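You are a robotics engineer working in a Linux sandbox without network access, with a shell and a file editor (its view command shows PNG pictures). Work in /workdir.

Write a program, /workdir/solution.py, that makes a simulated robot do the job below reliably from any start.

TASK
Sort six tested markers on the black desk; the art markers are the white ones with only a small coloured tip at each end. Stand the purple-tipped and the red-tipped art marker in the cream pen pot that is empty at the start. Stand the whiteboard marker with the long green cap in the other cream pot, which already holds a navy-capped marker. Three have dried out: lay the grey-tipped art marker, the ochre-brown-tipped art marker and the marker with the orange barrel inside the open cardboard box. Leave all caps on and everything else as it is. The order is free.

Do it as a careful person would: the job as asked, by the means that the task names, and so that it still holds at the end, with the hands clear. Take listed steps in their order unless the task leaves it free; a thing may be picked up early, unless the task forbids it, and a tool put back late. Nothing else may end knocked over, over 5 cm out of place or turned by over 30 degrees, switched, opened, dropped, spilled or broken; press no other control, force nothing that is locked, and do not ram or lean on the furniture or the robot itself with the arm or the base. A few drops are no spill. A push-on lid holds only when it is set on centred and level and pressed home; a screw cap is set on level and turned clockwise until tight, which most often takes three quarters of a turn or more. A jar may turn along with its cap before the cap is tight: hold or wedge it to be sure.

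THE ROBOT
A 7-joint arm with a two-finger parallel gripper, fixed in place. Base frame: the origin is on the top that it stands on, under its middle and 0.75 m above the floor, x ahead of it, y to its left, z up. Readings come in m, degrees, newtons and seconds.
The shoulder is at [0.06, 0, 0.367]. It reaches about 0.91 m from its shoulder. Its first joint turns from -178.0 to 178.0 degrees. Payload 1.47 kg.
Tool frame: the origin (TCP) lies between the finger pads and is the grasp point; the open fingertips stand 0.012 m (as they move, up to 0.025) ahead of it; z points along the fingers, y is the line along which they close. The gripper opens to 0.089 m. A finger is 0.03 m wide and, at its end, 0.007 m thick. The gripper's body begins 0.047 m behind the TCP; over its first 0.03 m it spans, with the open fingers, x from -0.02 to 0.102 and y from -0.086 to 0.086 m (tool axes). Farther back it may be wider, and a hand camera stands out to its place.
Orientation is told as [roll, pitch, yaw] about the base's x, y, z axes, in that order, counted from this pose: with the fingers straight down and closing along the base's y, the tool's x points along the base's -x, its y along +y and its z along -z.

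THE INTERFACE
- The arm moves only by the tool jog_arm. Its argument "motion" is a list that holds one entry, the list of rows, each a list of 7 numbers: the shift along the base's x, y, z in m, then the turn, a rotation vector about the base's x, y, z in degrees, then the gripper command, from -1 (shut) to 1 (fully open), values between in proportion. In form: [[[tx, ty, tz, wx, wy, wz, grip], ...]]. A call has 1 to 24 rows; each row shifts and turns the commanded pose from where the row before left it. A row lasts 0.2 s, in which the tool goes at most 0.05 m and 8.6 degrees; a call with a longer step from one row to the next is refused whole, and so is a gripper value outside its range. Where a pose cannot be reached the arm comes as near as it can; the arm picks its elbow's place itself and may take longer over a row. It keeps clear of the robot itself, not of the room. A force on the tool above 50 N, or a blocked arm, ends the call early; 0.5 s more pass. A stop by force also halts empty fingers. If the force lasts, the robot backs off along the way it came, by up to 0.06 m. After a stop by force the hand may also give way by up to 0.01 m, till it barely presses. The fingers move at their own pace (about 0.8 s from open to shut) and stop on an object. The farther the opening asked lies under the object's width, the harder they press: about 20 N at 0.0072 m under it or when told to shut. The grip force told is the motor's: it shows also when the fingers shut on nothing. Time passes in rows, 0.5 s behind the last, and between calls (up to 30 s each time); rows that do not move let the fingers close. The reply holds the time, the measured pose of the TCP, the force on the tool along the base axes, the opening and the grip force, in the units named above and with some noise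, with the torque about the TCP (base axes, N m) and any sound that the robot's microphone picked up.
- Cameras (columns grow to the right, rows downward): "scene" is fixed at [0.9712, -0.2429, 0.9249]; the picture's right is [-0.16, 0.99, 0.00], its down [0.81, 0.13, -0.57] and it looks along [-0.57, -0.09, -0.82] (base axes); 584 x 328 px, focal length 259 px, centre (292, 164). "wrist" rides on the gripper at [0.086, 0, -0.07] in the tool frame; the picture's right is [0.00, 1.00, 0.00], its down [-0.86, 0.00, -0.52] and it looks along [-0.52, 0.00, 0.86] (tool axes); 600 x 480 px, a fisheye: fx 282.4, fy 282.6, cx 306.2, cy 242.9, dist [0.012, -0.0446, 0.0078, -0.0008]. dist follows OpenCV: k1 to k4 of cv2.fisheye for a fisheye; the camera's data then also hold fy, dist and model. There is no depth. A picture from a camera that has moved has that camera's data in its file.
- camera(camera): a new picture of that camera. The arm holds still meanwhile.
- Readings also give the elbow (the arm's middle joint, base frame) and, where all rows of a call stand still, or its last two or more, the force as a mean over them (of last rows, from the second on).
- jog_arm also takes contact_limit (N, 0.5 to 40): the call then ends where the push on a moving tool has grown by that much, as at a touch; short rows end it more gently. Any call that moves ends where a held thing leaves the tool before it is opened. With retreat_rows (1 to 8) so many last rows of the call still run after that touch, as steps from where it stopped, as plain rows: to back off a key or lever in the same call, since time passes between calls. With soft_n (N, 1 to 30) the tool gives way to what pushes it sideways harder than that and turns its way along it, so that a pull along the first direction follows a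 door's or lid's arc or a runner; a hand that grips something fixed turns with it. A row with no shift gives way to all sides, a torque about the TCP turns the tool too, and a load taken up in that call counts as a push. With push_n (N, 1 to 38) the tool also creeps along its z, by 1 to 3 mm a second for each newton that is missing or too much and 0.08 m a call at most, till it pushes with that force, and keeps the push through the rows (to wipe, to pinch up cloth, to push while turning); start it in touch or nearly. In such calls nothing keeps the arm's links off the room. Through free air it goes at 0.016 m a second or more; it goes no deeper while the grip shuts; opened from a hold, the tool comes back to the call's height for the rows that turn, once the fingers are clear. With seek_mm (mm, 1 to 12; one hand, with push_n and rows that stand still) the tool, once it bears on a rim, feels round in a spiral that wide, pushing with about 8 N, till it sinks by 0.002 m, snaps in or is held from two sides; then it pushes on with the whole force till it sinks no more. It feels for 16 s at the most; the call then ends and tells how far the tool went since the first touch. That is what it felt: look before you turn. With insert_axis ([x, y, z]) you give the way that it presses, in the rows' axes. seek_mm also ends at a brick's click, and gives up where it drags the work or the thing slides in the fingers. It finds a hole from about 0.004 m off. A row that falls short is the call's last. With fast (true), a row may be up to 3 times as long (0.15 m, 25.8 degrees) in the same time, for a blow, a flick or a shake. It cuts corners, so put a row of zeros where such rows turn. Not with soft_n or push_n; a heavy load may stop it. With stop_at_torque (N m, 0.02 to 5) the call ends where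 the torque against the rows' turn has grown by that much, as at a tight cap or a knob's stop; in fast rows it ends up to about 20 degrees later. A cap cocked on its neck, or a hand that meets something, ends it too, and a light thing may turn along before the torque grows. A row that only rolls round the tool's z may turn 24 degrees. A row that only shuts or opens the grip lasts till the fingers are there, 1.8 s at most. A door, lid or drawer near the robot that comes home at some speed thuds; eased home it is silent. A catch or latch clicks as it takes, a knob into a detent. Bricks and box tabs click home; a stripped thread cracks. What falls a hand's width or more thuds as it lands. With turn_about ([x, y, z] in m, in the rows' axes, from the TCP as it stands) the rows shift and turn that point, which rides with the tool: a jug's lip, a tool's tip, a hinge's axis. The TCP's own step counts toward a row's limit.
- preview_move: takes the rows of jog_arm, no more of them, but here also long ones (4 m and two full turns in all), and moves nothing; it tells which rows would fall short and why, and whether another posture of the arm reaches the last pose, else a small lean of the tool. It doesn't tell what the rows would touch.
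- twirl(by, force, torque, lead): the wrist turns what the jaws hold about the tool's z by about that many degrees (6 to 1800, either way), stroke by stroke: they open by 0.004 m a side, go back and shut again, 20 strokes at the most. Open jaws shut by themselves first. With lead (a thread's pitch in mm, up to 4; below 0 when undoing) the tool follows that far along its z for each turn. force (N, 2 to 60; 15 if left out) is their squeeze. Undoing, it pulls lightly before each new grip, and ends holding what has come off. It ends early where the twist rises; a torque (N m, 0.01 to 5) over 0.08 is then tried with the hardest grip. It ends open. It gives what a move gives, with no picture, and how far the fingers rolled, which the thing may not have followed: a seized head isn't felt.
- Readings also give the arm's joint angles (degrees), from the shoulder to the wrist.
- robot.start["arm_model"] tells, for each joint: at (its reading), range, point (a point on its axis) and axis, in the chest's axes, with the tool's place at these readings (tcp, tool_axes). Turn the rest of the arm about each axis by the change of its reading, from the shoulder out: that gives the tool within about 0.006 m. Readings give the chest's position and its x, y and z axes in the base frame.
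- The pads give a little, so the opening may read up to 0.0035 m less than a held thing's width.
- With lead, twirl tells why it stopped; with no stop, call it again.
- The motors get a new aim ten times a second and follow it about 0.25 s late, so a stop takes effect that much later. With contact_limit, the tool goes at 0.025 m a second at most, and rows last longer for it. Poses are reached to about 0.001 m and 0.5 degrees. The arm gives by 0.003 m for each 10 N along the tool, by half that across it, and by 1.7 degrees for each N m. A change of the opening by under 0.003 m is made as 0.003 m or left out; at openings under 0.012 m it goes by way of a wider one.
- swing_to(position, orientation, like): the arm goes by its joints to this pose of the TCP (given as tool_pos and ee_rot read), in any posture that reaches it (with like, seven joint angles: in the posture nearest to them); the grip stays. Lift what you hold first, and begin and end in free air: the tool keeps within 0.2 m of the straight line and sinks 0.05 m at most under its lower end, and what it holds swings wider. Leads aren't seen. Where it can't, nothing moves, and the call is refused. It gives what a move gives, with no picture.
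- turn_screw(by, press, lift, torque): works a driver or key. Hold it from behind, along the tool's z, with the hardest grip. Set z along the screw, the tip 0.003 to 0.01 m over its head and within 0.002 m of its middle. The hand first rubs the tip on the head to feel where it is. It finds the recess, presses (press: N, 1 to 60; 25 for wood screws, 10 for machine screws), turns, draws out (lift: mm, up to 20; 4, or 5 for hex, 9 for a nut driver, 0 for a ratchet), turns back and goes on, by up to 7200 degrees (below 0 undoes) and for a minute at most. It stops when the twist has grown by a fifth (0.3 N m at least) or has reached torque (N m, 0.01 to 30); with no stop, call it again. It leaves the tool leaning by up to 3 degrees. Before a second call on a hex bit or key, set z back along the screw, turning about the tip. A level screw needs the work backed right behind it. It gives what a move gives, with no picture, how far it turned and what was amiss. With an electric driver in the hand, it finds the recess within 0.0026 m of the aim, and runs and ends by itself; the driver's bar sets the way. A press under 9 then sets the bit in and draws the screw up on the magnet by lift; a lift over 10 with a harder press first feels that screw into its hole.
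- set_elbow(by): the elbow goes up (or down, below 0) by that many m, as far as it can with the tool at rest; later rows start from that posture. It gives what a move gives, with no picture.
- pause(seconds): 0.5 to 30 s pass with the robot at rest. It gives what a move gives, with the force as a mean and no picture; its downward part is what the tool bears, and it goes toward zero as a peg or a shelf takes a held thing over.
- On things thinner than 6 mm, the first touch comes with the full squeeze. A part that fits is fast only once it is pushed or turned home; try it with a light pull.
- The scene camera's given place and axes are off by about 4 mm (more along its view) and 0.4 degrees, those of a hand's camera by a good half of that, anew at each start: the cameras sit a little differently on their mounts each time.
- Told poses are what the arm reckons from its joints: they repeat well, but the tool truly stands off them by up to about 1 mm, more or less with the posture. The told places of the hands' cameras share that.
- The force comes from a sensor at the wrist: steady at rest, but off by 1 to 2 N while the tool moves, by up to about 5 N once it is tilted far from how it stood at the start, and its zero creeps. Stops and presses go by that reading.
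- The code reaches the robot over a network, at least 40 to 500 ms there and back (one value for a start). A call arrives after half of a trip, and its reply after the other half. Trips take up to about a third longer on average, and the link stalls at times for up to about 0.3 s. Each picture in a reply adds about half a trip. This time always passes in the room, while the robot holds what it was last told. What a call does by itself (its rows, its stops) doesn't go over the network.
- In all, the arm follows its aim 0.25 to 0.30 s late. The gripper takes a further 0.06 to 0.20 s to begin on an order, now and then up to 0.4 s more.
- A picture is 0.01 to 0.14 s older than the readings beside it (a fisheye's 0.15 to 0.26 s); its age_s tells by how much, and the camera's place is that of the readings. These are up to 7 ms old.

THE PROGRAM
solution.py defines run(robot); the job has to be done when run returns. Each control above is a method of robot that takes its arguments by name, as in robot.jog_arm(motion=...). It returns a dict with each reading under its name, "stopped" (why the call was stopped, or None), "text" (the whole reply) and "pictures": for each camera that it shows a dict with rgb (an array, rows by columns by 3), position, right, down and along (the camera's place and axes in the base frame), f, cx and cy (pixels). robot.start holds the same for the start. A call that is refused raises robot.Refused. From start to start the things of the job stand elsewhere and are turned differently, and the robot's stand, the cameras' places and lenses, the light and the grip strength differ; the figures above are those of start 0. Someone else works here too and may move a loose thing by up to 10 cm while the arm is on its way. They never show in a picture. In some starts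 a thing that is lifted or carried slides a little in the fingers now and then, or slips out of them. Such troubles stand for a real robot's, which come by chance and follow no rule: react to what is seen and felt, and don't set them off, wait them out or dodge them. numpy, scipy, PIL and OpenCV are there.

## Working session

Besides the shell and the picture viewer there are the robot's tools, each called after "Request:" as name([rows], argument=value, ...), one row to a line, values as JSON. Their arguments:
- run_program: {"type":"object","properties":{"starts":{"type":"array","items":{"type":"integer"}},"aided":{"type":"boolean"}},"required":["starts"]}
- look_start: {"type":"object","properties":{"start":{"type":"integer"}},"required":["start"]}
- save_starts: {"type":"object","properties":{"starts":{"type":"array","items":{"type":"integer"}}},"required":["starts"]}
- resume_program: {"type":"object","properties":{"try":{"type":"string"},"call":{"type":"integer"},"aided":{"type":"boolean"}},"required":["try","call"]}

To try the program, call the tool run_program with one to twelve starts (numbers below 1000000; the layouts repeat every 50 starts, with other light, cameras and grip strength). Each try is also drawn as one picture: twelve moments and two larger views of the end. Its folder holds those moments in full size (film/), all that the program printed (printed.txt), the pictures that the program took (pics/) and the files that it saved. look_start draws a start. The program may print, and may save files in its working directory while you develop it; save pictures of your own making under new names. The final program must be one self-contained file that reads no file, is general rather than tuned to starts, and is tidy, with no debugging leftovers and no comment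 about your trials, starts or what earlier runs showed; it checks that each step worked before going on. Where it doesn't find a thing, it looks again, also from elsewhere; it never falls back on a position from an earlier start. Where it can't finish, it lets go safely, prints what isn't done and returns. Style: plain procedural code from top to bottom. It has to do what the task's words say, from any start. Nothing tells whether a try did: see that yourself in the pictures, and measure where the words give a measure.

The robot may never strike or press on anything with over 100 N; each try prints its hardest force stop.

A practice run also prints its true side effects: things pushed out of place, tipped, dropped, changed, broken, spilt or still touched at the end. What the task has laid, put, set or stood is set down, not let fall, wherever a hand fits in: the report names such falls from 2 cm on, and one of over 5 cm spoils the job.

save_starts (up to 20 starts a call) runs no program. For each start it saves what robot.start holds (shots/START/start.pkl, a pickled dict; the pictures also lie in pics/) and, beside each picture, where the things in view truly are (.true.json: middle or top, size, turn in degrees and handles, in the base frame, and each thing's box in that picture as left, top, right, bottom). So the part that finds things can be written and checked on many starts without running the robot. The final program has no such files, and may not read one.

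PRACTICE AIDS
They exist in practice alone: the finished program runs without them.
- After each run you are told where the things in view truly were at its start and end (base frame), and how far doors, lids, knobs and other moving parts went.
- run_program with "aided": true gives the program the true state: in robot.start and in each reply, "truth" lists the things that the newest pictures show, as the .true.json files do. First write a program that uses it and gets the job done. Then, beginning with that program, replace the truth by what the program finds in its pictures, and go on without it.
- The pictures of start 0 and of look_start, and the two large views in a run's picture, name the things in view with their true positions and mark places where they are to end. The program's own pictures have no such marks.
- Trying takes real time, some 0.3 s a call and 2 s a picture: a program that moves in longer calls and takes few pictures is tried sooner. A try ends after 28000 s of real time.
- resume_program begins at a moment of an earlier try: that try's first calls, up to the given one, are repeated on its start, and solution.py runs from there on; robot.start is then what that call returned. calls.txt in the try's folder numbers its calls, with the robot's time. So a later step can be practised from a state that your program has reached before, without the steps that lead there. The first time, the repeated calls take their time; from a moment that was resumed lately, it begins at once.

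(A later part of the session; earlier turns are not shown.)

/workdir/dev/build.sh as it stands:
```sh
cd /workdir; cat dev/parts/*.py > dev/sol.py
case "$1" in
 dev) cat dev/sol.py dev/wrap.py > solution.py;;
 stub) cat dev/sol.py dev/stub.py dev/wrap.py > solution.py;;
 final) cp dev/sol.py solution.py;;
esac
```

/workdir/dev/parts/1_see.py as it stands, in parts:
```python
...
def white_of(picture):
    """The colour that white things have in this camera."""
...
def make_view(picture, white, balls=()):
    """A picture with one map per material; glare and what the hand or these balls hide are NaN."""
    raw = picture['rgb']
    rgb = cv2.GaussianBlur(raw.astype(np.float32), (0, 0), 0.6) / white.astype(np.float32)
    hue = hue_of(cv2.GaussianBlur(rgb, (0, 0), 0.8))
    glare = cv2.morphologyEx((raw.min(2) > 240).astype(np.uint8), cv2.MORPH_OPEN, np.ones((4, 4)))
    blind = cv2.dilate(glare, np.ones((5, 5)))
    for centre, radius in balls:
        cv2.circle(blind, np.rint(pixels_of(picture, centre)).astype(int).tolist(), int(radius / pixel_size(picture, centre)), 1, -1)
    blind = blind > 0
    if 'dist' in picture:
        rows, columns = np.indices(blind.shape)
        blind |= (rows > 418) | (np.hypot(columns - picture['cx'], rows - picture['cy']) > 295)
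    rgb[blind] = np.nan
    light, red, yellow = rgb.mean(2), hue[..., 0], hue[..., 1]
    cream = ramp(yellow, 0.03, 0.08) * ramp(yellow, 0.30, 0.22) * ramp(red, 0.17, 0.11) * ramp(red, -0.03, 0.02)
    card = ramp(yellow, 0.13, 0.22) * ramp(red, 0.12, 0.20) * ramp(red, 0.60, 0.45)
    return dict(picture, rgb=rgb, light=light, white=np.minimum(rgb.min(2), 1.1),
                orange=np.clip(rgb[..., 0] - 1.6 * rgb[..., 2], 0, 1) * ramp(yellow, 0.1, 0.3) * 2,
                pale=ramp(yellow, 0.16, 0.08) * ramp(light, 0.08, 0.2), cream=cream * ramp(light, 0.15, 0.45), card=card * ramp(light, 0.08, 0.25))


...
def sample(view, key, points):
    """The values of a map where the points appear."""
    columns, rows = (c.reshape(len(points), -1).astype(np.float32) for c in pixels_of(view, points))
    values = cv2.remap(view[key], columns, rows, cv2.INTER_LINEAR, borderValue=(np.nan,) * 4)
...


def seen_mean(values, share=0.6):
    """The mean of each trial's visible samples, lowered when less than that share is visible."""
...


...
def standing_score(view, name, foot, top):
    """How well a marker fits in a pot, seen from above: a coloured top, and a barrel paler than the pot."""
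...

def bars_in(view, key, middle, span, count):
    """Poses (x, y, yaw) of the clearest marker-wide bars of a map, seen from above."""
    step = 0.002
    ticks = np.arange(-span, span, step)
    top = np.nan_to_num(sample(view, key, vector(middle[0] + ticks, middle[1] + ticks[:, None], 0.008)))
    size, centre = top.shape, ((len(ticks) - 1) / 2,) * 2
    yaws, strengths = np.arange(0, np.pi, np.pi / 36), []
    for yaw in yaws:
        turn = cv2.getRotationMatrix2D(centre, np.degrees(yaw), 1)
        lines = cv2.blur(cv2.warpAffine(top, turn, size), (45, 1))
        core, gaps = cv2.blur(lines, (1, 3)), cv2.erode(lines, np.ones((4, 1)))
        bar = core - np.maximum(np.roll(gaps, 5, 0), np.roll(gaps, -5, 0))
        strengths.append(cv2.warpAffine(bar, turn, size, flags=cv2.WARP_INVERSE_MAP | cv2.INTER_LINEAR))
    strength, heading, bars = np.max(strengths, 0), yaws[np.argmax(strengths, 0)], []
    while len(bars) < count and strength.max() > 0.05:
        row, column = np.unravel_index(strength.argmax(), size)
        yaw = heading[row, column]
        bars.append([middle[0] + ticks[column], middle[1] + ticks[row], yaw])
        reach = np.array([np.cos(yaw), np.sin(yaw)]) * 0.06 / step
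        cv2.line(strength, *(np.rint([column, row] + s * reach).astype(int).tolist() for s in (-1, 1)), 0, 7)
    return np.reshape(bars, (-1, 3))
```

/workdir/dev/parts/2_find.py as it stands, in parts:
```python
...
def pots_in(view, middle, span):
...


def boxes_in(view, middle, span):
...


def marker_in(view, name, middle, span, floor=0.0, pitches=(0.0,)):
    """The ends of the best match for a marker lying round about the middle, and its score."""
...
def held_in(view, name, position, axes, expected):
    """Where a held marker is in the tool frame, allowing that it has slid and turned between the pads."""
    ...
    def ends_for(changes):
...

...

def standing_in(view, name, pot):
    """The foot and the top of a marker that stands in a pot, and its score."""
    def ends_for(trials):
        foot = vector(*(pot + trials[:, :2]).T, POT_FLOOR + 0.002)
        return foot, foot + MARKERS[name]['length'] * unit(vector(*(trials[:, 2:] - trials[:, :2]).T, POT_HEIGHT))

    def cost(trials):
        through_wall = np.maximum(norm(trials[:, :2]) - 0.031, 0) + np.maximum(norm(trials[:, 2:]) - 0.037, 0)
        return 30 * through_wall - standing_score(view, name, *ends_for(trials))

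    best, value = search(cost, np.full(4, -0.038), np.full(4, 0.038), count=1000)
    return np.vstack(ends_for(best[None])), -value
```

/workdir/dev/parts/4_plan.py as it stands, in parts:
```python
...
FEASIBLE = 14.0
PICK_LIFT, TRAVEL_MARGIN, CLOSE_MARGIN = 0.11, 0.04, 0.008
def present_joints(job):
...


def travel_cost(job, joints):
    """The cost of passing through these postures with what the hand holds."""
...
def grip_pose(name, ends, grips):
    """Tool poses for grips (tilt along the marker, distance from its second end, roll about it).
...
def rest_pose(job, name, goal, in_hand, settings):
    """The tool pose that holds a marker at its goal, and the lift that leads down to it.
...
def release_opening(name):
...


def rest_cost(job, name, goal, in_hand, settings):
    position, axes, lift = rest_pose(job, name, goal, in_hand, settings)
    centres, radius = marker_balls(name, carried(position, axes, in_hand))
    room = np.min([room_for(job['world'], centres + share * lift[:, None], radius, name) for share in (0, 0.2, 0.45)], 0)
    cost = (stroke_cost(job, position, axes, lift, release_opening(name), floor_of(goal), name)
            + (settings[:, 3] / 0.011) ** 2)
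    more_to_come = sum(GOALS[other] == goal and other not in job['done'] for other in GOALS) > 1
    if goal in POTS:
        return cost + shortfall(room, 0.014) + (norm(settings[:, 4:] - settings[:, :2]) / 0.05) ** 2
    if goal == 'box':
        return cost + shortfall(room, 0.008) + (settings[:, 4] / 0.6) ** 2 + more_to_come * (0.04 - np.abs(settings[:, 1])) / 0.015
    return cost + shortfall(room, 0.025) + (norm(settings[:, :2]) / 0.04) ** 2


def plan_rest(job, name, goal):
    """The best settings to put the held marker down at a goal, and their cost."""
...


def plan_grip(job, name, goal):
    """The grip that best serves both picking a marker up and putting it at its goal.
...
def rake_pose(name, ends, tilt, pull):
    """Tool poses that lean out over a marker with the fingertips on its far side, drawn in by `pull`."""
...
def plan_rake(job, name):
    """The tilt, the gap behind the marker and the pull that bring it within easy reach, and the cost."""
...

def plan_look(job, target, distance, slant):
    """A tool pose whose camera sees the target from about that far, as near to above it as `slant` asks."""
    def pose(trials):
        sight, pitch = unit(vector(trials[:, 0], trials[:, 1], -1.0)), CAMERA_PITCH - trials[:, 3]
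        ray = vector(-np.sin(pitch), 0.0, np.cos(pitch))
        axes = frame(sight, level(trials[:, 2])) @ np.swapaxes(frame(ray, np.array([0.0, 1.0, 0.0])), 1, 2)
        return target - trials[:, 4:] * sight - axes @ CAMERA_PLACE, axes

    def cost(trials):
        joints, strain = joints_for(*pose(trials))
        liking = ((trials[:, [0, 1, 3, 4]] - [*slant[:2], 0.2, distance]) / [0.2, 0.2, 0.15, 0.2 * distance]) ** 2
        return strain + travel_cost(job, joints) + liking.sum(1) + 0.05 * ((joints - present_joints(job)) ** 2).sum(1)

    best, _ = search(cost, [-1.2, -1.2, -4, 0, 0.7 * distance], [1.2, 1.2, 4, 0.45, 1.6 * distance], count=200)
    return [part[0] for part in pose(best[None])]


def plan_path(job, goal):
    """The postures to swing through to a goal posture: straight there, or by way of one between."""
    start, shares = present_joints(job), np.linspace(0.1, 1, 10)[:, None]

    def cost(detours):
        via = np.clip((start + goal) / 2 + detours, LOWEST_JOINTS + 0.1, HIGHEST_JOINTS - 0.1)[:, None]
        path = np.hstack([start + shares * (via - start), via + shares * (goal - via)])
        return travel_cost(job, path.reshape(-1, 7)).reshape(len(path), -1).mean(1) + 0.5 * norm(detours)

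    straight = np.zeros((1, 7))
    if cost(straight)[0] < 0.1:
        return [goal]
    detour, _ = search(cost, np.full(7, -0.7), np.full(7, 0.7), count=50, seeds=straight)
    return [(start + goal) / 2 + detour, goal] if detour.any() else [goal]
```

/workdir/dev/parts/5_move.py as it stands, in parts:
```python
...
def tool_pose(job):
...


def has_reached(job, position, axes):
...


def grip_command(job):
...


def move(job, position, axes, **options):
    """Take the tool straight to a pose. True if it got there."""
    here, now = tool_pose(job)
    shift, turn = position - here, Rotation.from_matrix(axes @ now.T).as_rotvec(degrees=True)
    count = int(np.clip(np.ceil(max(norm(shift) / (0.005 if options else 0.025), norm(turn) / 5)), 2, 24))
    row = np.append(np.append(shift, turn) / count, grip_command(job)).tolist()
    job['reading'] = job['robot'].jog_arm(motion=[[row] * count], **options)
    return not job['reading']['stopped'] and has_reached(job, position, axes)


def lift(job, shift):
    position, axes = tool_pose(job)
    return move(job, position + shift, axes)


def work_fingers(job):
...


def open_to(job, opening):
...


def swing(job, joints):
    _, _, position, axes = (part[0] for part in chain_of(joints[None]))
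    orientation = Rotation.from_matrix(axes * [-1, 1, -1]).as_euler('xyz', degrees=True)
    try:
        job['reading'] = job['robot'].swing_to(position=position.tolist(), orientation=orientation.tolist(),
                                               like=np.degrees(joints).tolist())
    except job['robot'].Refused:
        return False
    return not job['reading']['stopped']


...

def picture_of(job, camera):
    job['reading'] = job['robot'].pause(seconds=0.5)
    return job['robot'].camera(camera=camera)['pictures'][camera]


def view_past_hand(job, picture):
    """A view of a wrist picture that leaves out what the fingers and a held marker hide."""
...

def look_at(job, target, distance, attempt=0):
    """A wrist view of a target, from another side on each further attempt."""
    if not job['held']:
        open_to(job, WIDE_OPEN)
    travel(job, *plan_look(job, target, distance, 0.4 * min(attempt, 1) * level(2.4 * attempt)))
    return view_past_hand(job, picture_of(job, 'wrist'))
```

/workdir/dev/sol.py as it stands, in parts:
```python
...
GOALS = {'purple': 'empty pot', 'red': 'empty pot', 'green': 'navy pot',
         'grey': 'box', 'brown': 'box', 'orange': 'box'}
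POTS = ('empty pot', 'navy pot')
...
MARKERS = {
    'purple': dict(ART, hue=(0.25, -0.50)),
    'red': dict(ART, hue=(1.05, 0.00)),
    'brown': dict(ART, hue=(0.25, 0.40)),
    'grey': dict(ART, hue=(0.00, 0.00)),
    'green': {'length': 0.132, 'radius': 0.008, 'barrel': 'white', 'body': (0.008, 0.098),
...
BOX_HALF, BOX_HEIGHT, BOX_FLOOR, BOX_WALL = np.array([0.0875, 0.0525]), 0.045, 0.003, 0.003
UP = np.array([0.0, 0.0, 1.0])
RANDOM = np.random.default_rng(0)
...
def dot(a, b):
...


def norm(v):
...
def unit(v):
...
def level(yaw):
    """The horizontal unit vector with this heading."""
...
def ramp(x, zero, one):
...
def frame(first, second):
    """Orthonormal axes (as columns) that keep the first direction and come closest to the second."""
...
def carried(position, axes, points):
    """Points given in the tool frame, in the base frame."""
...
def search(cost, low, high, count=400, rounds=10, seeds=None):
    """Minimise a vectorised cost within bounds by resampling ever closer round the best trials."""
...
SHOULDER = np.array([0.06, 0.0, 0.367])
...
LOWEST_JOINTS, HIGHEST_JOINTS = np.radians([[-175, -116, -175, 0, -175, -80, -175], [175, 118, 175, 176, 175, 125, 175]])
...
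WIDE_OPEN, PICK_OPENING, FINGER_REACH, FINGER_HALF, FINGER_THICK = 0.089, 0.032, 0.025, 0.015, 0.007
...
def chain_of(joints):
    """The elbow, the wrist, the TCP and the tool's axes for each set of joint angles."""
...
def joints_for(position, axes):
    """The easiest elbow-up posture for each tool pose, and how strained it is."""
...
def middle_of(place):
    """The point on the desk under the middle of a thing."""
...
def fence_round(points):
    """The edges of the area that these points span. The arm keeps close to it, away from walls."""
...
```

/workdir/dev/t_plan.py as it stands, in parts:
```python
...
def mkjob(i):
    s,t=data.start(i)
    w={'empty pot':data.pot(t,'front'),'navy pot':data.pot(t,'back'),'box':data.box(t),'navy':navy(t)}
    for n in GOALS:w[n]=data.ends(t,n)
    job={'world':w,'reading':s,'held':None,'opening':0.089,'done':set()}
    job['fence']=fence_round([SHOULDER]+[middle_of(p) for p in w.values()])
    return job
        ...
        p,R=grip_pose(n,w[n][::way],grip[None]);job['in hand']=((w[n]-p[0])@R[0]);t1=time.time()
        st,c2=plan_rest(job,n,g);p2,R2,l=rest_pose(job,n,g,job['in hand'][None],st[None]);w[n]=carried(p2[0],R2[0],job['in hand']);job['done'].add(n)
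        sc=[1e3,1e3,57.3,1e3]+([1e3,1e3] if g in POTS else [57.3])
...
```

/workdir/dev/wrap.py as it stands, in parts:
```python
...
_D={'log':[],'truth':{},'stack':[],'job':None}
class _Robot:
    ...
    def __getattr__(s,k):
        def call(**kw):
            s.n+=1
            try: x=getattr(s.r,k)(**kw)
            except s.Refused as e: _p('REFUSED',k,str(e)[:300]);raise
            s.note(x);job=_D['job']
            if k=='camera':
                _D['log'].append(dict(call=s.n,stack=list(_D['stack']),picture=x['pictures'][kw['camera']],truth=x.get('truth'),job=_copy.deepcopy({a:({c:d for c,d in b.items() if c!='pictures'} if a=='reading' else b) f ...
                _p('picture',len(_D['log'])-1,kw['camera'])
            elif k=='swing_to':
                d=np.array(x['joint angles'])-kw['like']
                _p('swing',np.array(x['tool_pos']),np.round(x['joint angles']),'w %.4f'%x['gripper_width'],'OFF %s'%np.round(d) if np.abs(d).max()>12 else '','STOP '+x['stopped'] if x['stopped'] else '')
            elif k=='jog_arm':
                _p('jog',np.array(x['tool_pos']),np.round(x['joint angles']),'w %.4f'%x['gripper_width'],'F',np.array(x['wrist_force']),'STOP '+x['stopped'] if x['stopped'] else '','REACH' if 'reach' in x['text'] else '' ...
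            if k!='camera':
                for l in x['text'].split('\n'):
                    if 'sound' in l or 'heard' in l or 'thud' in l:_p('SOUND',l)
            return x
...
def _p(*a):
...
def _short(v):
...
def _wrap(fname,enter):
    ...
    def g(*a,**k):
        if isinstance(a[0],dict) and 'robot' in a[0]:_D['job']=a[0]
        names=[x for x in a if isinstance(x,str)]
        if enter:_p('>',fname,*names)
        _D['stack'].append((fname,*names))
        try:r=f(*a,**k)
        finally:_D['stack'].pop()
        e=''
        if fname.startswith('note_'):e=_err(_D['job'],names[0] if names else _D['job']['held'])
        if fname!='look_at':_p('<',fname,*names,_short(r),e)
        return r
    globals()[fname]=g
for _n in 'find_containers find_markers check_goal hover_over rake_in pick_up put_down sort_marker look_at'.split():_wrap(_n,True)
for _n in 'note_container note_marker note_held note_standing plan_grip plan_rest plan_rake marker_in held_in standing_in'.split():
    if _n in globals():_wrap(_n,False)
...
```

View /workdir/view/a.png

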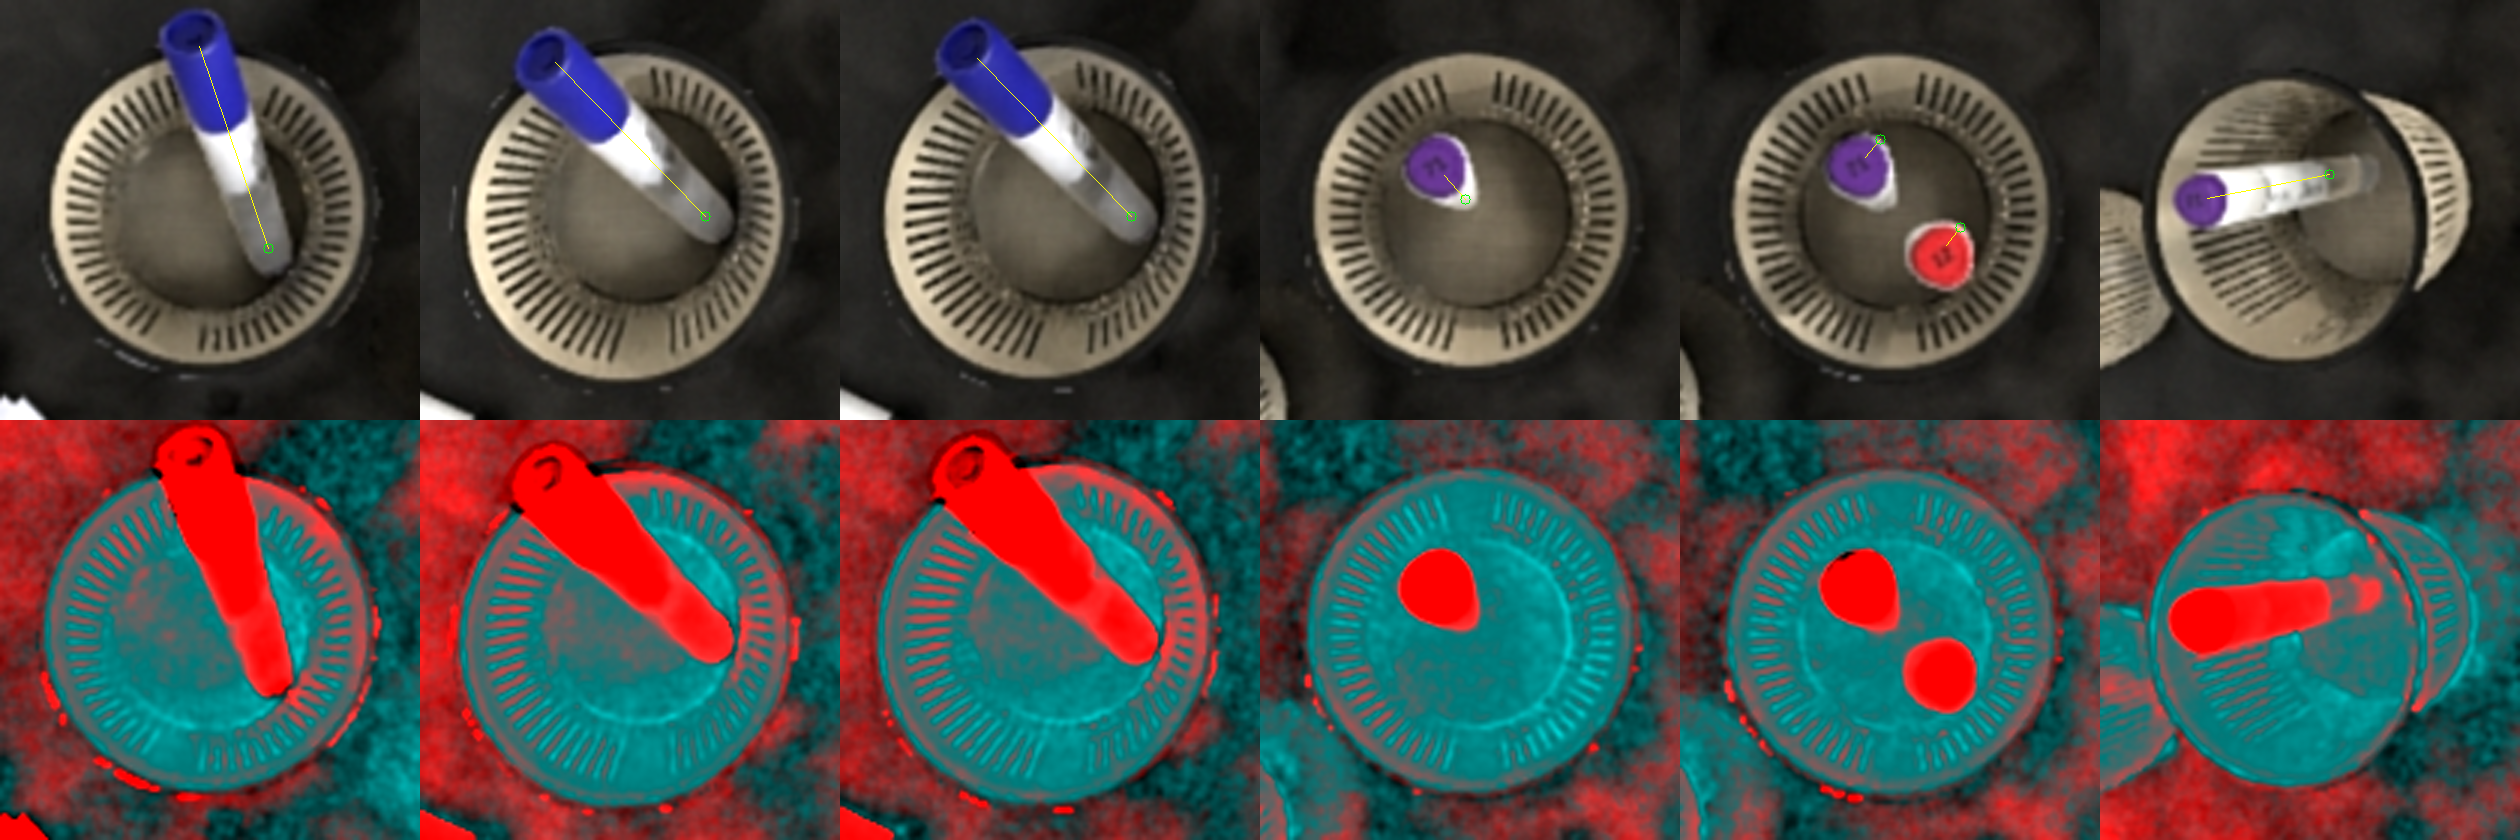

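```bash
cd /workdir; python3 - <<'E'
s=open('dev/parts/1_see.py').read()
s=s.replace("pale=ramp(yellow, 0.16, 0.08) * ramp(light, 0.08, 0.2), cream=","cream=").replace("light=light, white=","light=light, yellow=yellow, white=")
s=s.replace('''def bars_in(''','''def turned_round(name, ends):
    """The ends that a marker would have with its barrel in the same place but its cap on the other side."""
    barrel_middle = ends[0] + np.mean(MARKERS[name]['body']) * unit(ends[1] - ends[0])
    return 2 * barrel_middle - ends


def bars_in(''')
open('dev/parts/1_see.py','w').write(s)
s=open('dev/parts/2_find.py').read()
s=s.replace('''    """The foot and the top of a marker that stands in a pot, and its score."""
''','''    """The foot and the top of a marker that stands in a pot, upright or leaning on the rim, and its score."""
    lining = np.append(pot, 0.06) + 0.035 * level(np.arange(40.0))
    cream = max(np.median(np.nan_to_num(sample(view, 'yellow', lining))), 0.06)
    view = dict(view, pale=ramp(view['yellow'], 0.95 * cream, 0.5 * cream) * ramp(view['light'], 0.08, 0.2))

''')
s=s.replace('''        return 30 * through_wall - standing_score(view, name, *ends_for(trials))
''','''        unsupported = np.minimum(norm(trials[:, 2:] - trials[:, :2]), np.abs(norm(trials[:, 2:]) - 0.034))
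        return 30 * through_wall + 4 * unsupported - standing_score(view, name, *ends_for(trials))
''')
s=s.replace('''def standing_in(''','''def cap_in_front(view, ends):
    """Whether black goes on beyond the front of a held orange barrel; None unless cardboard lies behind it."""
    along = unit(ends[1] - ends[0]) * np.sign(dot(ends[0] - ends[1], view['down']))
    first, last = MARKERS['orange']['body']
    middle = (ends + turned_round('orange', ends)).mean(0) / 2
    stretch = middle + ((last - first) / 2 + np.linspace(0.016, 0.024, 5))[:, None] * along
    on, left, right = (seen_mean(sample(view, 'card', (stretch + aside * view['right'])[None]))[0] for aside in (0, -0.012, 0.012))
    if on > 0.6:
        return False
    return True if on < 0.25 and min(left, right) > 0.6 else None


def standing_in(''')
open('dev/parts/2_find.py','w').write(s)

s=open('dev/parts/4_plan.py').read()
s=s.replace('''def plan_look(job, target, distance, slant):
    """A tool pose whose camera sees the target from about that far, as near to above it as `slant` asks."""''','''def plan_look(job, target, distance, slant, like):
    """A tool pose whose camera sees the target from about that far and slant, in a posture near `like`."""
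    raised = 0.36 if job['held'] else 0.2
''')
s=s.replace("[*slant[:2], 0.2, distance]","[*slant[:2], raised, distance]").replace("0.05 * ((joints - present_joints(job)) ** 2).sum(1)","0.2 * ((joints - like) ** 2).sum(1)")
a=s.index('def plan_path')
s=s[:a]+'''def plan_path(job, goal):
    """Postures that lead to a goal posture through free air: straight there, or with a detour."""
    start = present_joints(job)

    def path(detours, count):
        shares = np.linspace(0, 1, count)[:, None]
        return np.clip(start + shares * (goal - start) + np.sqrt(np.sin(np.pi * shares).clip(0)) * detours[:, None],
                       LOWEST_JOINTS, HIGHEST_JOINTS)

    def cost(detours):
        postures = path(detours, 20)
        return travel_cost(job, postures.reshape(-1, 7)).reshape(len(postures), -1).mean(1) + 0.5 * norm(detours)

    detour = np.zeros(7)
    if cost(detour[None])[0] > 0.05:
        detour, _ = search(cost, np.full(7, -0.6), np.full(7, 0.6), count=50, seeds=RANDOM.normal(size=(20, 7)) * np.linspace(0, 0.2, 20)[:, None])
    return path(detour[None], 200)[0]


'''
s=s.replace("+ 0.007\n","+ 0.006\n")
open('dev/parts/4_plan.py','w').write(s)

s=open('dev/parts/5_move.py').read()
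a=s.index('def move(');b=s.index('def lift(')
s=s[:a]+'''def rows_through(job, positions, axes):
    """The rows that take the tool from where it is through these poses."""
    here, now = tool_pose(job)
    turns = Rotation.from_matrix(axes @ np.swapaxes(np.concatenate([now[None], axes[:-1]]), 1, 2))
    shifts = np.diff(positions, axis=0, prepend=here[None])
    return np.c_[shifts, turns.as_rotvec(degrees=True), np.full(len(shifts), grip_command(job))].tolist()


def move(job, position, axes, **options):
    """Take the tool straight to a nearby pose. True if it got there."""
    whole = np.array(rows_through(job, position[None], axes[None])[0])
    count = int(np.clip(np.ceil(max(norm(whole[:3]) / (0.005 if options else 0.025), norm(whole[3:6]) / 5)), 2, 24))
    row = np.append(whole[:6] / count, whole[6]).tolist()
    job['reading'] = job['robot'].jog_arm(motion=[[row] * count], **options)
    return not job['reading']['stopped'] and has_reached(job, position, axes)


'''+s[b:]
a=s.index('def swing(');b=s.index('def picture_of(')
s=s[:a]+'''def swing(job, position, axes, joints):
    """Let the arm find its own way to a pose, in a posture near these joint angles."""
    orientation = Rotation.from_matrix(axes * [-1, 1, -1]).as_euler('xyz', degrees=True)
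    try:
        job['reading'] = job['robot'].swing_to(position=position.tolist(), orientation=orientation.tolist(),
                                               like=np.degrees(joints).tolist())
    except job['robot'].Refused:
        pass


def travel(job, position, axes):
    """Take the tool through free air to a pose. True if it got there."""
    goal = joints_for(position[None], axes[None])[0][0]
    _, _, positions, turned = chain_of(plan_path(job, goal))
    steps = np.abs(rows_through(job, positions, turned))
    progress = np.cumsum(np.maximum(norm(steps[:, :3]) / 0.035, norm(steps[:, 3:6]) / 7))
    stops = np.searchsorted(progress, np.linspace(0, progress[-1], int(progress[-1]) + 2)[1:])
    positions, turned = positions[stops], turned[stops]
    coarse = slice((len(stops) - 1) % 3, None, 3)
    if 'fall short' not in job['robot'].preview_move(motion=[rows_through(job, positions[coarse], turned[coarse])[:24]])['text']:
        for part in np.array_split(np.arange(len(stops)), (len(stops) + 23) // 24):
            job['reading'] = job['robot'].jog_arm(motion=[rows_through(job, positions[part], turned[part])])
            if job['reading']['stopped']:
                return False
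            if norm(tool_pose(job)[0] - positions[part[-1]]) > 0.01:
                break
    if not has_reached(job, position, axes) or np.abs(present_joints(job) - goal).max() > 0.9:
        swing(job, position, axes, goal)
    return has_reached(job, position, axes)


'''+s[b:]
a=s.index('def look_at(')
s=s[:a]+'''def look_at(job, target, distance, attempt=0, like=None):
    """A wrist picture of a target, from another side on each further attempt."""
    if not job['held']:
        open_to(job, WIDE_OPEN)
    slant = 0.35 * min(attempt, 1) * level(2.4 * attempt)
    travel(job, *plan_look(job, target, distance, slant, present_joints(job) if like is None else like))
    return picture_of(job, 'wrist')


'''
open('dev/parts/5_move.py','w').write(s)
E
cat > dev/parts/6_know.py <<'E'
# ---------------------------------------------------------------- keeping track of things

def contents_of(job, goal):
    return [name for name in job['inside'] if job['inside'][name] == goal]


def update_fence(job):
    job['fence'] = fence_round([SHOULDER] + [middle_of(place) for place in job['world'].values()])


def containers_in(job, view, goal, middle, span):
    """Fits of a pot or of the box, the best first, leaving out the other pot."""
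    if goal == 'box':
        return boxes_in(view, middle, span)
    others = [job['world'][pot] for pot in POTS if pot != goal and pot in job['world']]
    return [(place, score) for place, score in pots_in(view, middle, span) if all(norm(place - other) > 0.085 for other in others)]


def note_container(job, view, goal, span=0.14):
    """Find a pot or the box near where it was last seen. What is in it moves along."""
    world = job['world']
    fits = containers_in(job, view, goal, world[goal], span)
    if not fits or fits[0][1] < 0.44:
        return False
    place = fits[0][0]
    if goal == 'box':
        place[2] -= np.pi * np.round((place[2] - world[goal][2]) / np.pi)
    for name in contents_of(job, goal):
        world[name] = world[name] + middle_of(place) - middle_of(world[goal])
    world[goal] = place
    update_fence(job)
    return True


def note_marker(job, view, name, middle, span, least):
    """Find a marker that lies round about the middle, with at least this score."""
    ends, score = marker_in(view, name, middle, span)
    if score < least:
        return False
    if name != 'green' and name in job['world'] and dot(*np.diff([ends, job['world'][name]], axis=1)[:, 0]) < 0:
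        ends = turned_round(name, ends)
    job['world'][name] = ends
    update_fence(job)
    return True


def note_held(job, picture):
    """Measure how the held marker sits in the fingers. Returns how far an end is from where it was thought to be."""
    ends, score = held_in(make_view(picture, job['white']), job['held'], *tool_pose(job), job['in hand'])
    if score < 0.4:
        return 0.0
    change, job['in hand'] = norm(ends - job['in hand']).max(), ends
    return change


def note_cap(job, picture):
    """Tell at which end the held orange marker has its black cap, which hardly shows against the desk."""
    in_front = cap_in_front(make_view(picture, job['white']), carried(*tool_pose(job), job['in hand']))
    if in_front is not None and in_front != (job['in hand'][1, 0] > job['in hand'][0, 0]):
        job['in hand'] = turned_round('orange', job['in hand'])
    return in_front is not None


def note_inside(job, view, name, goal):
    """True if a marker is seen standing in this pot, or lying flat inside the box."""
    place = job['world'][goal]
    if goal in POTS:
        ends, score = standing_in(view, name, place)
        inside = score > 0.55
    else:
        ends, score = marker_in(view, name, place, 0.1, BOX_FLOOR, (0.0, -0.3, 0.3))
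        inside = score > 0.35 and is_in_box(place, ends) and ends[:, 2].max() < 0.03
        if score > 0.35 and is_in_box(place, ends.mean(0)):
            job['world'][name] = ends
    if inside:
        job['world'][name], job['inside'][name] = ends, goal
    return inside


def is_in_box(box, points):
    return bool((np.abs((points - middle_of(box)) @ frame(level(box[2]), UP))[..., ::2] < BOX_HALF + 0.002).all())


def look_into(job, goal, attempt, like=None):
    """A picture of a pot or the box from above, in which it has been found; else None."""
    target = middle_of(job['world'][goal]) + (0.1 if goal in POTS else 0.02) * UP
    picture = look_at(job, target, 0.3 if job['held'] else 0.24, attempt, like)
    if job['held']:
        if not is_holding(job):
            return None
        note_held(job, picture)
    return picture if note_container(job, view_past_hand(job, picture), goal) else None


def check_inside(job, name, goal):
    """Look into a pot or the box, from a second side if need be. True if the marker is in it."""
    for attempt in range(2):
        before = middle_of(job['world'][goal])
        picture = look_into(job, goal, attempt)
        if picture and norm(middle_of(job['world'][goal]) - before) > 0.03:
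            picture = look_into(job, goal, attempt)
        if picture and note_inside(job, view_past_hand(job, picture), name, goal):
            return True
    return False


def guess_containers(job, goals, refuted):
    """Place these containers where the scene camera or the wrist camera now shows them best."""
    scene, wrist = picture_of(job, 'scene'), picture_of(job, 'wrist')
    views = make_view(scene, white_of(scene)), view_past_hand(job, wrist)
    for goal in goals:
        job['world'].pop(goal, None)
    for goal in goals:
        fits = [(place, score) for view in views for place, score in containers_in(job, view, goal, SHOULDER, 1.0)
                if score > 0.35 and all(norm(middle_of(place) - wrong) > 0.05 for wrong in refuted)]
        if fits:
            job['world'][goal] = max(fits, key=lambda fit: fit[1])[0]
    update_fence(job)


def find_containers(job):
    """Find the box and the two pots, each confirmed from above, and tell which pot holds the navy marker."""
    world, unsure, refuted, navy = job['world'], ['box', *POTS], [], {}
    guess_containers(job, unsure, refuted)
    for setback in range(6):
        for goal in [goal for goal in unsure if goal in world]:
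            picture = look_into(job, goal, 0) or look_into(job, goal, 1)
            if not picture:
                refuted.append(middle_of(world[goal]))
                continue
            unsure.remove(goal)
            if goal in POTS:
                navy[goal] = standing_in(view_past_hand(job, picture), 'navy', world[goal])
        if not unsure:
            break
        look_at(job, middle_of(SHOULDER) + 0.45 * level(0.7 * (setback % 3 - 1)), 0.45, setback)
        guess_containers(job, unsure, refuted)
    if unsure:
        return False
    if navy['empty pot'][1] > navy['navy pot'][1]:
        world['empty pot'], world['navy pot'] = world['navy pot'], world['empty pot']
    world['navy'], score = max(navy.values(), key=lambda fit: fit[1])
    job['inside']['navy'] = 'navy pot'
    return score > 0.55 or check_inside(job, 'navy', 'navy pot')


def find_markers(job, names, places):
    """Look at one place after the other until these markers are found. Any other that shows well is noted too."""
    for attempt, place in enumerate(places):
        view = view_past_hand(job, look_at(job, place, 0.36, attempt))
        for name in GOALS:
            least = max(0.62 - 0.06 * attempt, 0.42) if name in names else 0.7
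            if name not in job['inside'] and note_marker(job, view, name, place, 0.3, least):
                names = [other for other in names if other != name]
        if not names:
            return True
    return False


E
cat > dev/parts/7_job.py <<'E'
# ---------------------------------------------------------------- the steps of the job

def is_holding(job):
    return abs(job['reading']['gripper_width'] - 2 * MARKERS[job['held']]['radius'] + 0.001) < 0.004


def hover_over(job, name, position, axes):
    """Go to a pose above a marker and see it from there. True if it still lies as it did."""
    before = job['world'][name]
    open_to(job, PICK_OPENING)
    if not travel(job, position, axes):
        return False
    view = view_past_hand(job, picture_of(job, 'wrist'))
    least = max(0.68 - 0.08 * job['attempts'][name], 0.4)
    return note_marker(job, view, name, middle_of(before), 0.1, least) and norm(job['world'][name] - before).max() < 0.015


def rake_in(job, name):
    """Draw a marker that is too far off for a grip toward the robot with the fingertips."""
    (tilt, gap, pull), cost = plan_rake(job, name)
    (position,), (axes,), outward = rake_pose(name, job['world'][name], tilt, -gap)
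    if cost > FEASIBLE or not hover_over(job, name, position + 0.1 * UP - 0.01 * outward, axes):
        return
    ends = job['world'][name]
    for share, drawn, height in ((1, -gap, 0.03), (1, -gap, 0), (0.7, 0.03, 0), (0.45, 0.015 + pull / 2, 0), (0.2, pull, 0)):
        (position,), (axes,), _ = rake_pose(name, ends, share * tilt, drawn)
        move(job, position + height * UP, axes, contact_limit=12 if drawn > 0 else 4)
        if job['reading']['stopped'] and drawn > 0:
            break
    lift(job, 0.12 * UP)
    job['world'][name] = ends - pull * outward


def pick_up(job, name, way, grip):
    """Take a marker with this grip and lift it. True if it is in the fingers."""
    (position,), (axes,) = grip_pose(name, job['world'][name][::way], grip[None])
    if not hover_over(job, name, position + PICK_LIFT * UP, axes):
        return False
    ends = job['world'][name]
    (position,), (axes,) = grip_pose(name, ends[::way], grip[None])
    if move(job, position + 0.04 * UP, axes):
        move(job, position, axes, contact_limit=4)
    if has_reached(job, position, axes):
        job['held'], job['opening'] = name, 2 * MARKERS[name]['radius']
        work_fingers(job)
        here, now = tool_pose(job)
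        job['in hand'] = (ends - here) @ now * [1, 0, 1]
        job['picked at'] = np.append(middle_of(ends)[:2], np.arctan2(*(ends[1] - ends[0])[1::-1]))
    if not job['held'] or not is_holding(job):
        open_to(job, PICK_OPENING)
    move(job, position + PICK_LIFT * UP, axes)
    return bool(job['held'])


def resting_pose(job, goal, settings):
    return [part[0] for part in rest_pose(job, job['held'], goal, job['in hand'][None], settings[None])]


def lower_onto(job, goal, settings):
    """Hover over a goal, check the marker and the goal once more, go down and let go. True if it was let go."""
    name = job['held']
    planned, planned_axes, rise = resting_pose(job, goal, settings)
    if not travel(job, planned + rise, planned_axes) or not is_holding(job):
        return False
    picture = picture_of(job, 'wrist')
    note_held(job, picture)
    if goal != 'desk' and not note_container(job, view_past_hand(job, picture), goal, 0.03):
        return False
    position, axes, rise = resting_pose(job, goal, settings)
    if norm(position - planned) > 0.02 or np.abs(axes - planned_axes).max() > 0.12:
        return False
    if move(job, position + 0.85 * rise, axes) and is_holding(job):
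        move(job, position, axes, contact_limit=3)
    picture = picture_of(job, 'wrist')
    if is_holding(job) and norm(tool_pose(job)[0] - position) < 0.018:
        job['world'][name] = carried(*tool_pose(job), job['in hand'])
        open_to(job, release_opening(name))
    move(job, position + rise, axes)
    return not job['held']


def put_down(job, goal):
    """Set the held marker down in a pot or in the box. True if it was let go there."""
    name = job['held']
    settings, cost = plan_rest(job, name, goal)
    for attempt in range(4):
        position, axes, rise = resting_pose(job, goal, settings)
        picture = look_into(job, goal, attempt, joints_for((position + rise)[None], axes[None])[0][0])
        if not is_holding(job):
            return False
        if not picture or name == 'orange' and not note_cap(job, picture) and attempt < 2:
            continue
        settings, cost = plan_rest(job, name, goal)
        if cost > FEASIBLE + 6:
            return False
        if lower_onto(job, goal, settings):
            return True
        if not is_holding(job):
            return False
    return False


def put_back(job):
    """Lay the held marker down where it was taken from."""
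    for _ in range(3):
        if job['held'] and is_holding(job):
            lower_onto(job, 'desk', plan_rest(job, job['held'], 'desk')[0])


def sort_marker(job, name):
    """One attempt to bring a marker to its goal; after a setback it is looked for afresh."""
    goal, world = GOALS[name], job['world']
    way, grip, cost = plan_grip(job, name, goal)
    if cost > FEASIBLE and norm(middle_of(world[name])[:2] - SHOULDER[:2]) > 0.7:
        rake_in(job, name)
    elif pick_up(job, name, way, grip):
        if put_down(job, goal) and check_inside(job, name, goal):
            return
        put_back(job)
        if job['held'] and is_holding(job):
            return
        if job['held']:
            world[name] = world[name] + middle_of(tool_pose(job)[0]) - middle_of(world[name])
            open_to(job, WIDE_OPEN)
    if not find_markers(job, [name], [middle_of(world[name])] * 2):
        check_inside(job, name, goal)


def run(robot):
    job = {'robot': robot, 'reading': robot.start, 'white': white_of(robot.start['pictures']['wrist']),
           'world': {}, 'inside': {}, 'attempts': dict.fromkeys(GOALS, 0), 'held': None, 'opening': WIDE_OPEN}
    world, attempts = job['world'], job['attempts']
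    if find_containers(job):
        pot, box = middle_of(world['empty pot']), middle_of(world['box'])
        find_markers(job, GOALS, [pot + share * (box - pot) for share in (0.4, 0.15, 0.6, 0.3)])
    while not job['held'] and (waiting := [name for name in GOALS if name in world and name not in job['inside'] and attempts[name] < 4]):
        name = min(waiting, key=lambda name: norm(middle_of(world[name]) - SHOULDER))
        attempts[name] += 1
        sort_marker(job, name)
    for name in GOALS:
        if job['inside'].get(name) != GOALS[name]:
            print(f'Not done: the {name} marker is not in the {GOALS[name]}.')
E
sed -i "s/other not in job\['done'\]/other not in job['inside']/" dev/parts/4_plan.py
sed -i "s/'done':set()/'inside':{}/; s/job\['done'\].add(n)/job['inside'][n]=g/" dev/t_plan.py
python3 - <<'E'
s=open('/workdir/dev/wrap.py').read()
s=s.replace("'find_containers find_markers check_goal hover_over rake_in pick_up put_down sort_marker look_at'","'find_containers find_markers check_inside hover_over rake_in pick_up put_down put_back lower_onto sort_marker look_at'")
s=s.replace("'note_container note_marker note_held note_standing plan_grip plan_rest plan_rake marker_in held_in standing_in'","'note_container note_marker note_held note_cap note_inside plan_grip plan_rest plan_rake marker_in held_in standing_in containers_in'")
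s=s.replace("""        if fname!='look_at':_p('<',fname,*names,_short(r),e)""","""        if fname in('marker_in','held_in'):_D['score']='%.2f'%r[1]
        elif fname=='containers_in':_D['score']=' '.join('%.2f'%c for _,c in r[:2])
        elif fname!='look_at':_p('<',fname,*names,_short(r),_D.pop('score','') if fname.startswith('note_') else '',e,_short(_D['job']['in hand']*1e3) if fname=='note_held' else '')""")
s=s.replace("""            if k!='camera':
""","""            elif k=='preview_move' and 'fall short' in x['text']:_p('PREVIEW',x['text'][:400])
            if k!='camera':
""")
s=s.replace("'STOP '+x['stopped']","'STOP '+x['stopped'][:70]")
open('/workdir/dev/wrap.py','w').write(s)
E
sh dev/build.sh dev; python3 -c "import solution"
```

```text
(no output)
```

Request:
run_program(starts=[2,13], aided=true)

```text
start 2: the program ran to its end; ended at 496 s after 334 calls; force stops 0; side effects: none; picture: runs/008_start2/film.png
truly, at the start (base frame, m): purple-tipped art marker middle [0.64, 0.07, 0.007], turned 0.0 degrees; front pen pot middle [0.86, 0.247, 0.057], turned 159.0 degrees; green-capped Fernsteep whiteboard marker middle [0.73, 0.082, 0.008], turned 0.0 degrees; back pen pot middle [0.807, 0.378, 0.057], turned 20.0 degrees; brown-tipped art marker middle [0.82, 0.03, 0.007], turned 0.0 degrees; cardboard box top [0.283, 0.102, 0.003], turned 137.0 degrees; orange permanent marker middle [0.56, 0.082, 0.008], turned 0.0 degrees; grey-tipped art marker middle [0.89, 0.03, 0.007], turned 0.0 degrees; red-tipped art marker middle [0.69, -0.06, 0.007], turned 90.0 degrees; cardboard box middle [0.283, 0.102, 0.023], turned 137.0 degrees
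truly, at the end (base frame, m): purple-tipped art marker middle [0.878, 0.242, 0.079], turned -78.0 degrees; front pen pot middle [0.86, 0.247, 0.057], turned 159.0 degrees; green-capped Fernsteep whiteboard marker middle [0.805, 0.377, 0.065], turned -73.0 degrees; back pen pot middle [0.808, 0.378, 0.057], turned 20.0 degrees; brown-tipped art marker middle [0.296, 0.12, 0.011], turned -132.0 degrees; cardboard box top [0.285, 0.104, 0.003], turned 137.0 degrees; orange permanent marker middle [0.273, 0.088, 0.012], turned 46.0 degrees; grey-tipped art marker middle [0.283, 0.109, 0.011], turned 46.0 degrees; red-tipped art marker middle [0.852, 0.253, 0.079], turned -75.0 degrees; fine end cap middle [0.341, 0.08, 0.011], turned -132.0 degrees; chisel end cap middle [0.326, 0.068, 0.011], turned -134.0 degrees; cardboard box middle [0.285, 0.104, 0.023], turned 137.0 degrees; chisel end cap middle [0.252, 0.16, 0.011], turned 48.0 degrees; marker cap middle [0.229, 0.13, 0.012], turned 46.0 degrees; fine end cap middle [0.239, 0.151, 0.011], turned 46.0 degrees; paper sheet middle [0.548, 0.278, 0.001], its own corners [[0.4, 0.173, 0.0], [0.697, 0.174, 0.002], [0.696, 0.383, 0.002], [0.399, 0.383, 0.001]], 100% lying open
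   jog [0.737 0.032 0.069] [ -2.  61.   3.  67.   9.  52. -96.] w 0.0323 F [-0.2 -0.4  0.3]  
313 466.7    jog [0.738 0.031 0.028] [ -1.  66.   2.  64.  11.  49. -97.] w 0.0323 F [ 0.  -0.2  0.6]  
314 469.1    jog [0.738 0.031 0.028] [ -2.  67.   2.  64.  11.  50. -98.] w 0.0147 F [0.1 0.  0.3]  
315 470.4    jog [0.738 0.032 0.139] [ -2.  54.   2.  68.  10.  57. -95.] w 0.0147 F [-0.3 -0.4  0.2]  
315 472.0   < pick_up grey True   
315 472.0   > put_down box
315 472.0    < plan_rest grey box ([0.002, 0.004, -0.005, 0.017, -0.211], 2.767)   
315 472.0    > look_at
317 472.0     jog [0.366 0.098 0.229] [   2.  -11.   13.  144.    7.   60. -164.] w 0.0147 F [ 0.1 -0.2  0.3]  
319 478.3     picture 61 wrist
319 478.3    < note_held 0.002 0.88 ERR mm [-0.6 -0.7 -0.3] yaw -0.8 tilt 88/87 [[-78.069, 0.0, 5.409], [70.027, 0.0, 34.877]]
319 478.3    < note_container box True 0.76 0.12 ERR mm [ 0.2 -3.1] yaw 0.0 
319 478.3    < plan_rest grey box ([-0.0, 0.004, -0.01, 0.017, -0.233], 2.843)   
319 478.3    > lower_onto box
321 478.3     jog [0.286 0.101 0.131] [   3.   -5.   19.  159.    9.   43. -121.] w 0.0147 F [ 0.6 -0.1 -0.1]  
323 482.9     picture 62 wrist
323 482.9     < note_held 0.000 0.97 ERR mm [-0.5 -0.8 -0.9] yaw -0.4 tilt 90/89 [[-78.093, 0.0, 5.521], [70.071, 0.0, 34.647]]
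323 482.9     < note_container box True 0.50 ERR mm [0.6 6.8] yaw -3.9 
324 482.9     jog [0.286 0.11  0.117] [   3.   -2.   19.  159.   10.   39. -118.] w 0.0147 F [-0.2  0.1  0.3]  
325 484.9     jog [0.285 0.11  0.047] [   4.   16.   16.  158.    3.   23. -113.] w 0.0147 F [ 0.2 -0.1  0. ]  
327 489.4     picture 63 wrist
328 489.4     jog [0.285 0.111 0.047] [   5.   16.   16.  157.    2.   24. -113.] w 0.0205 F [0.  0.3 0.3]  
329 490.5     jog [0.286 0.111 0.131] [   3.   -5.   20.  159.   11.   42. -118.] w 0.0205 F [-0.2  0.2 -0.1]  
329 492.1    < lower_onto box True   
329 492.1   < put_down box True   
329 492.1   > check_inside grey box
329 492.1    > look_at
330 492.1     jog [0.286 0.111 0.131] [   3.   -5.   20.  159.   11.   42. -118.] w 0.0884 F [-0.1  0.2  0.1]  
332 493.5     jog [0.337 0.085 0.166] [  -1.   -5.   12.  152.   16.   50. -153.] w 0.0884 F [ 0.   0.2 -0.1]  
334 496.3     picture 64 wrist
334 496.3    < note_container box True 0.52 0.07 ERR mm [4.6 1.8] yaw 0.5 
334 496.3    < note_inside grey box True 0.75 ERR mm [-1.6 -1.4 -0.7] yaw 0.5 tilt 90/90 
334 496.3   < check_inside grey box True   
334 496.3  < sort_marker grey None   
cpu 59 real 524

start 13: the program ran to its end; ended at 422 s after 280 calls; force stops 0; side effects: none; picture: runs/008_start13/film.png
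truly, at the start (base frame, m): purple-tipped art marker middle [0.51, 0.28, 0.007], turned 180.0 degrees; front pen pot middle [0.292, 0.13, 0.057], turned -151.0 degrees; green-capped Fernsteep whiteboard marker middle [0.42, 0.268, 0.008], turned -180.0 degrees; back pen pot middle [0.343, -0.028, 0.057], turned -160.0 degrees; brown-tipped art marker middle [0.33, 0.32, 0.007], turned 180.0 degrees; cardboard box top [0.791, 0.349, 0.003], turned 137.0 degrees; orange permanent marker middle [0.59, 0.268, 0.008], turned 180.0 degrees; grey-tipped art marker middle [0.26, 0.32, 0.007], turned 180.0 degrees; red-tipped art marker middle [0.46, 0.41, 0.007], turned -90.0 degrees; marker cap middle [0.42, 0.214, 0.008], turned 180.0 degrees; marker cap middle [0.319, -0.053, 0.118], turned 180.0 degrees; fine end cap middle [0.51, 0.22, 0.007], turned 180.0 degrees; fine end cap middle [0.33, 0.26, 0.007], turned 180.0 degrees; navy-capped Dolmiska whiteboard marker middle [0.327, -0.028, 0.066], turned 180.0 degrees; fine end cap middle [0.26, 0.26, 0.007], turned 180.0 degrees; marker cap middle [0.59, 0.207, 0.008], turned 180.0 degrees
truly, at the end (base frame, m): purple-tipped art marker middle [0.288, 0.133, 0.08], turned -69.0 degrees; front pen pot middle [0.292, 0.13, 0.057], turned -151.0 degrees; back pen pot middle [0.342, -0.027, 0.057], turned -160.0 degrees; brown-tipped art marker middle [0.824, 0.376, 0.011], turned 47.0 degrees; cardboard box top [0.791, 0.349, 0.003], turned 137.0 degrees; orange permanent marker middle [0.811, 0.367, 0.012], turned -133.0 degrees; grey-tipped art marker middle [0.784, 0.345, 0.011], turned -131.0 degrees; red-tipped art marker middle [0.303, 0.114, 0.079], turned 66.0 degrees; cardboard box middle [0.791, 0.349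, 0.023], turned 137.0 degrees; fine end cap middle [0.829, 0.306, 0.011], turned -131.0 degrees; chisel end cap middle [0.739, 0.385, 0.011], turned 49.0 degrees; marker cap middle [0.767, 0.409, 0.012], turned -133.0 degrees; chisel end cap middle [0.78, 0.417, 0.011], turned -133.0 degrees; fine end cap middle [0.868, 0.335, 0.011], turned 47.0 degrees; spare paper sheet middle [0.6, 0.075, 0.0], its own corners [[0.75, 0.177, 0.0], [0.453, 0.182, 0.0], [0.449, -0.028, 0.0], [0.746, -0.033, 0.0]], 100% lying open; paper sheet middle [0.602, 0.072, 0.001], its own corners [[0.75, 0.177, 0.0], [0.453, 0.176, 0.002], [0.454, -0.033, 0.002], [0.751, -0.033, 0.001]], 100% lying open
, [-68.27, 0.0, 2.672]]
257 395.0    < note_container box True 0.69 ERR mm [2.7 2.4] yaw -0.8 
257 395.0    < note_cap False  ERR mm [ 1.5 -2.2  3.7] yaw 1.2 tilt 83/82 
257 395.0    > look_at
259 395.0     jog [0.703 0.383 0.223] [ 36.  64.   2.  39. -22.  70.  18.] w 0.0156 F [ 0.5 -0.4  0.2]  
261 398.4     picture 49 wrist
261 398.4    < note_held 0.001 1.09 ERR mm [0.5 0.5 3.2] yaw -0.2 tilt 90/88 [[75.161, 0.0, 33.6], [-68.763, 0.0, 3.69]]
261 398.4    < note_container box True 0.64 0.11 ERR mm [-1.1  2.4] yaw -0.7 
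261 398.4    < note_cap False  ERR mm [0.5 0.5 3.2] yaw -0.2 tilt 90/88 
261 398.4    < plan_rest orange box ([0.001, 0.012, 0.012, 0.02, -0.329], 3.774)   
261 398.4    > lower_onto box
263 398.4     jog [0.772 0.344 0.127] [26. 68.  1. 50. -9. 40. 77.] w 0.0156 F [ 0.8 -0.7  0.1]  
265 403.9     picture 50 wrist
265 403.9     < note_held 0.001 1.01 ERR mm [ 0.2 -2.7  3.8] yaw -0.2 tilt 90/88 [[76.032, 0.0, 32.918], [-67.97, 0.0, 3.385]]
265 403.9     < note_container box True 0.51 ERR mm [6.8 4.1] yaw -1.1 
266 403.9     jog [0.78  0.348 0.116] [26. 74.  1. 42. -8. 43. 77.] w 0.0156 F [ 0.7 -0.7 -0.2]  
267 405.1     jog [0.78  0.346 0.048] [26. 89.  1. 25. -7. 44. 76.] w 0.0156 F [ 1.1 -1.1  0.4] STOP stopped in row 14: the force on the tool changed by as much as was ask 
269 410.1     picture 51 wrist
270 410.1     jog [0.78  0.346 0.048] [26. 89.  1. 25. -7. 44. 76.] w 0.0216 F [ 0.8 -1.3  2.1]  
271 411.7     jog [0.78  0.346 0.127] [26. 73.  1. 42. -8. 44. 76.] w 0.0216 F [ 0.9 -0.8 -0.2]  
271 413.3    < lower_onto box True   
271 413.3   < put_down box True   
271 413.3   > check_inside orange box
271 413.3    > look_at
272 413.3     jog [0.78  0.346 0.126] [26. 73.  1. 42. -8. 44. 76.] w 0.0888 F [ 0.7 -1.1 -0.2]  
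274 414.9     jog [0.741 0.366 0.165] [ 32.  68.  -0.  43. -16.  56.  54.] w 0.0888 F [ 0.6 -1.   0.1]  
276 417.8     picture 52 wrist
276 417.8    < note_container box True 0.65 0.06 ERR mm [0.6 4.2] yaw -0.7 
276 417.8    < note_inside orange box False 0.37 ERR mm [-0.7  1.1 21.5] yaw -2.0 tilt 107/90 
276 417.8    > look_at
278 417.8     jog [0.764 0.319 0.166] [16. 68. 15. 42. -6. 56. 24.] w 0.0888 F [ 0.7 -0.7 -0.8]  
280 421.5     picture 53 wrist
280 421.5    < note_container box True 0.61 ERR mm [-0.6  5.2] yaw -0.6 
280 421.5    < note_inside orange box True 0.55 ERR mm [ 2.3  2.  -1. ] yaw -0.6 tilt 90/90 
280 421.5   < check_inside orange box True   
280 421.5  < sort_marker orange None   
cpu 47 real 468
```

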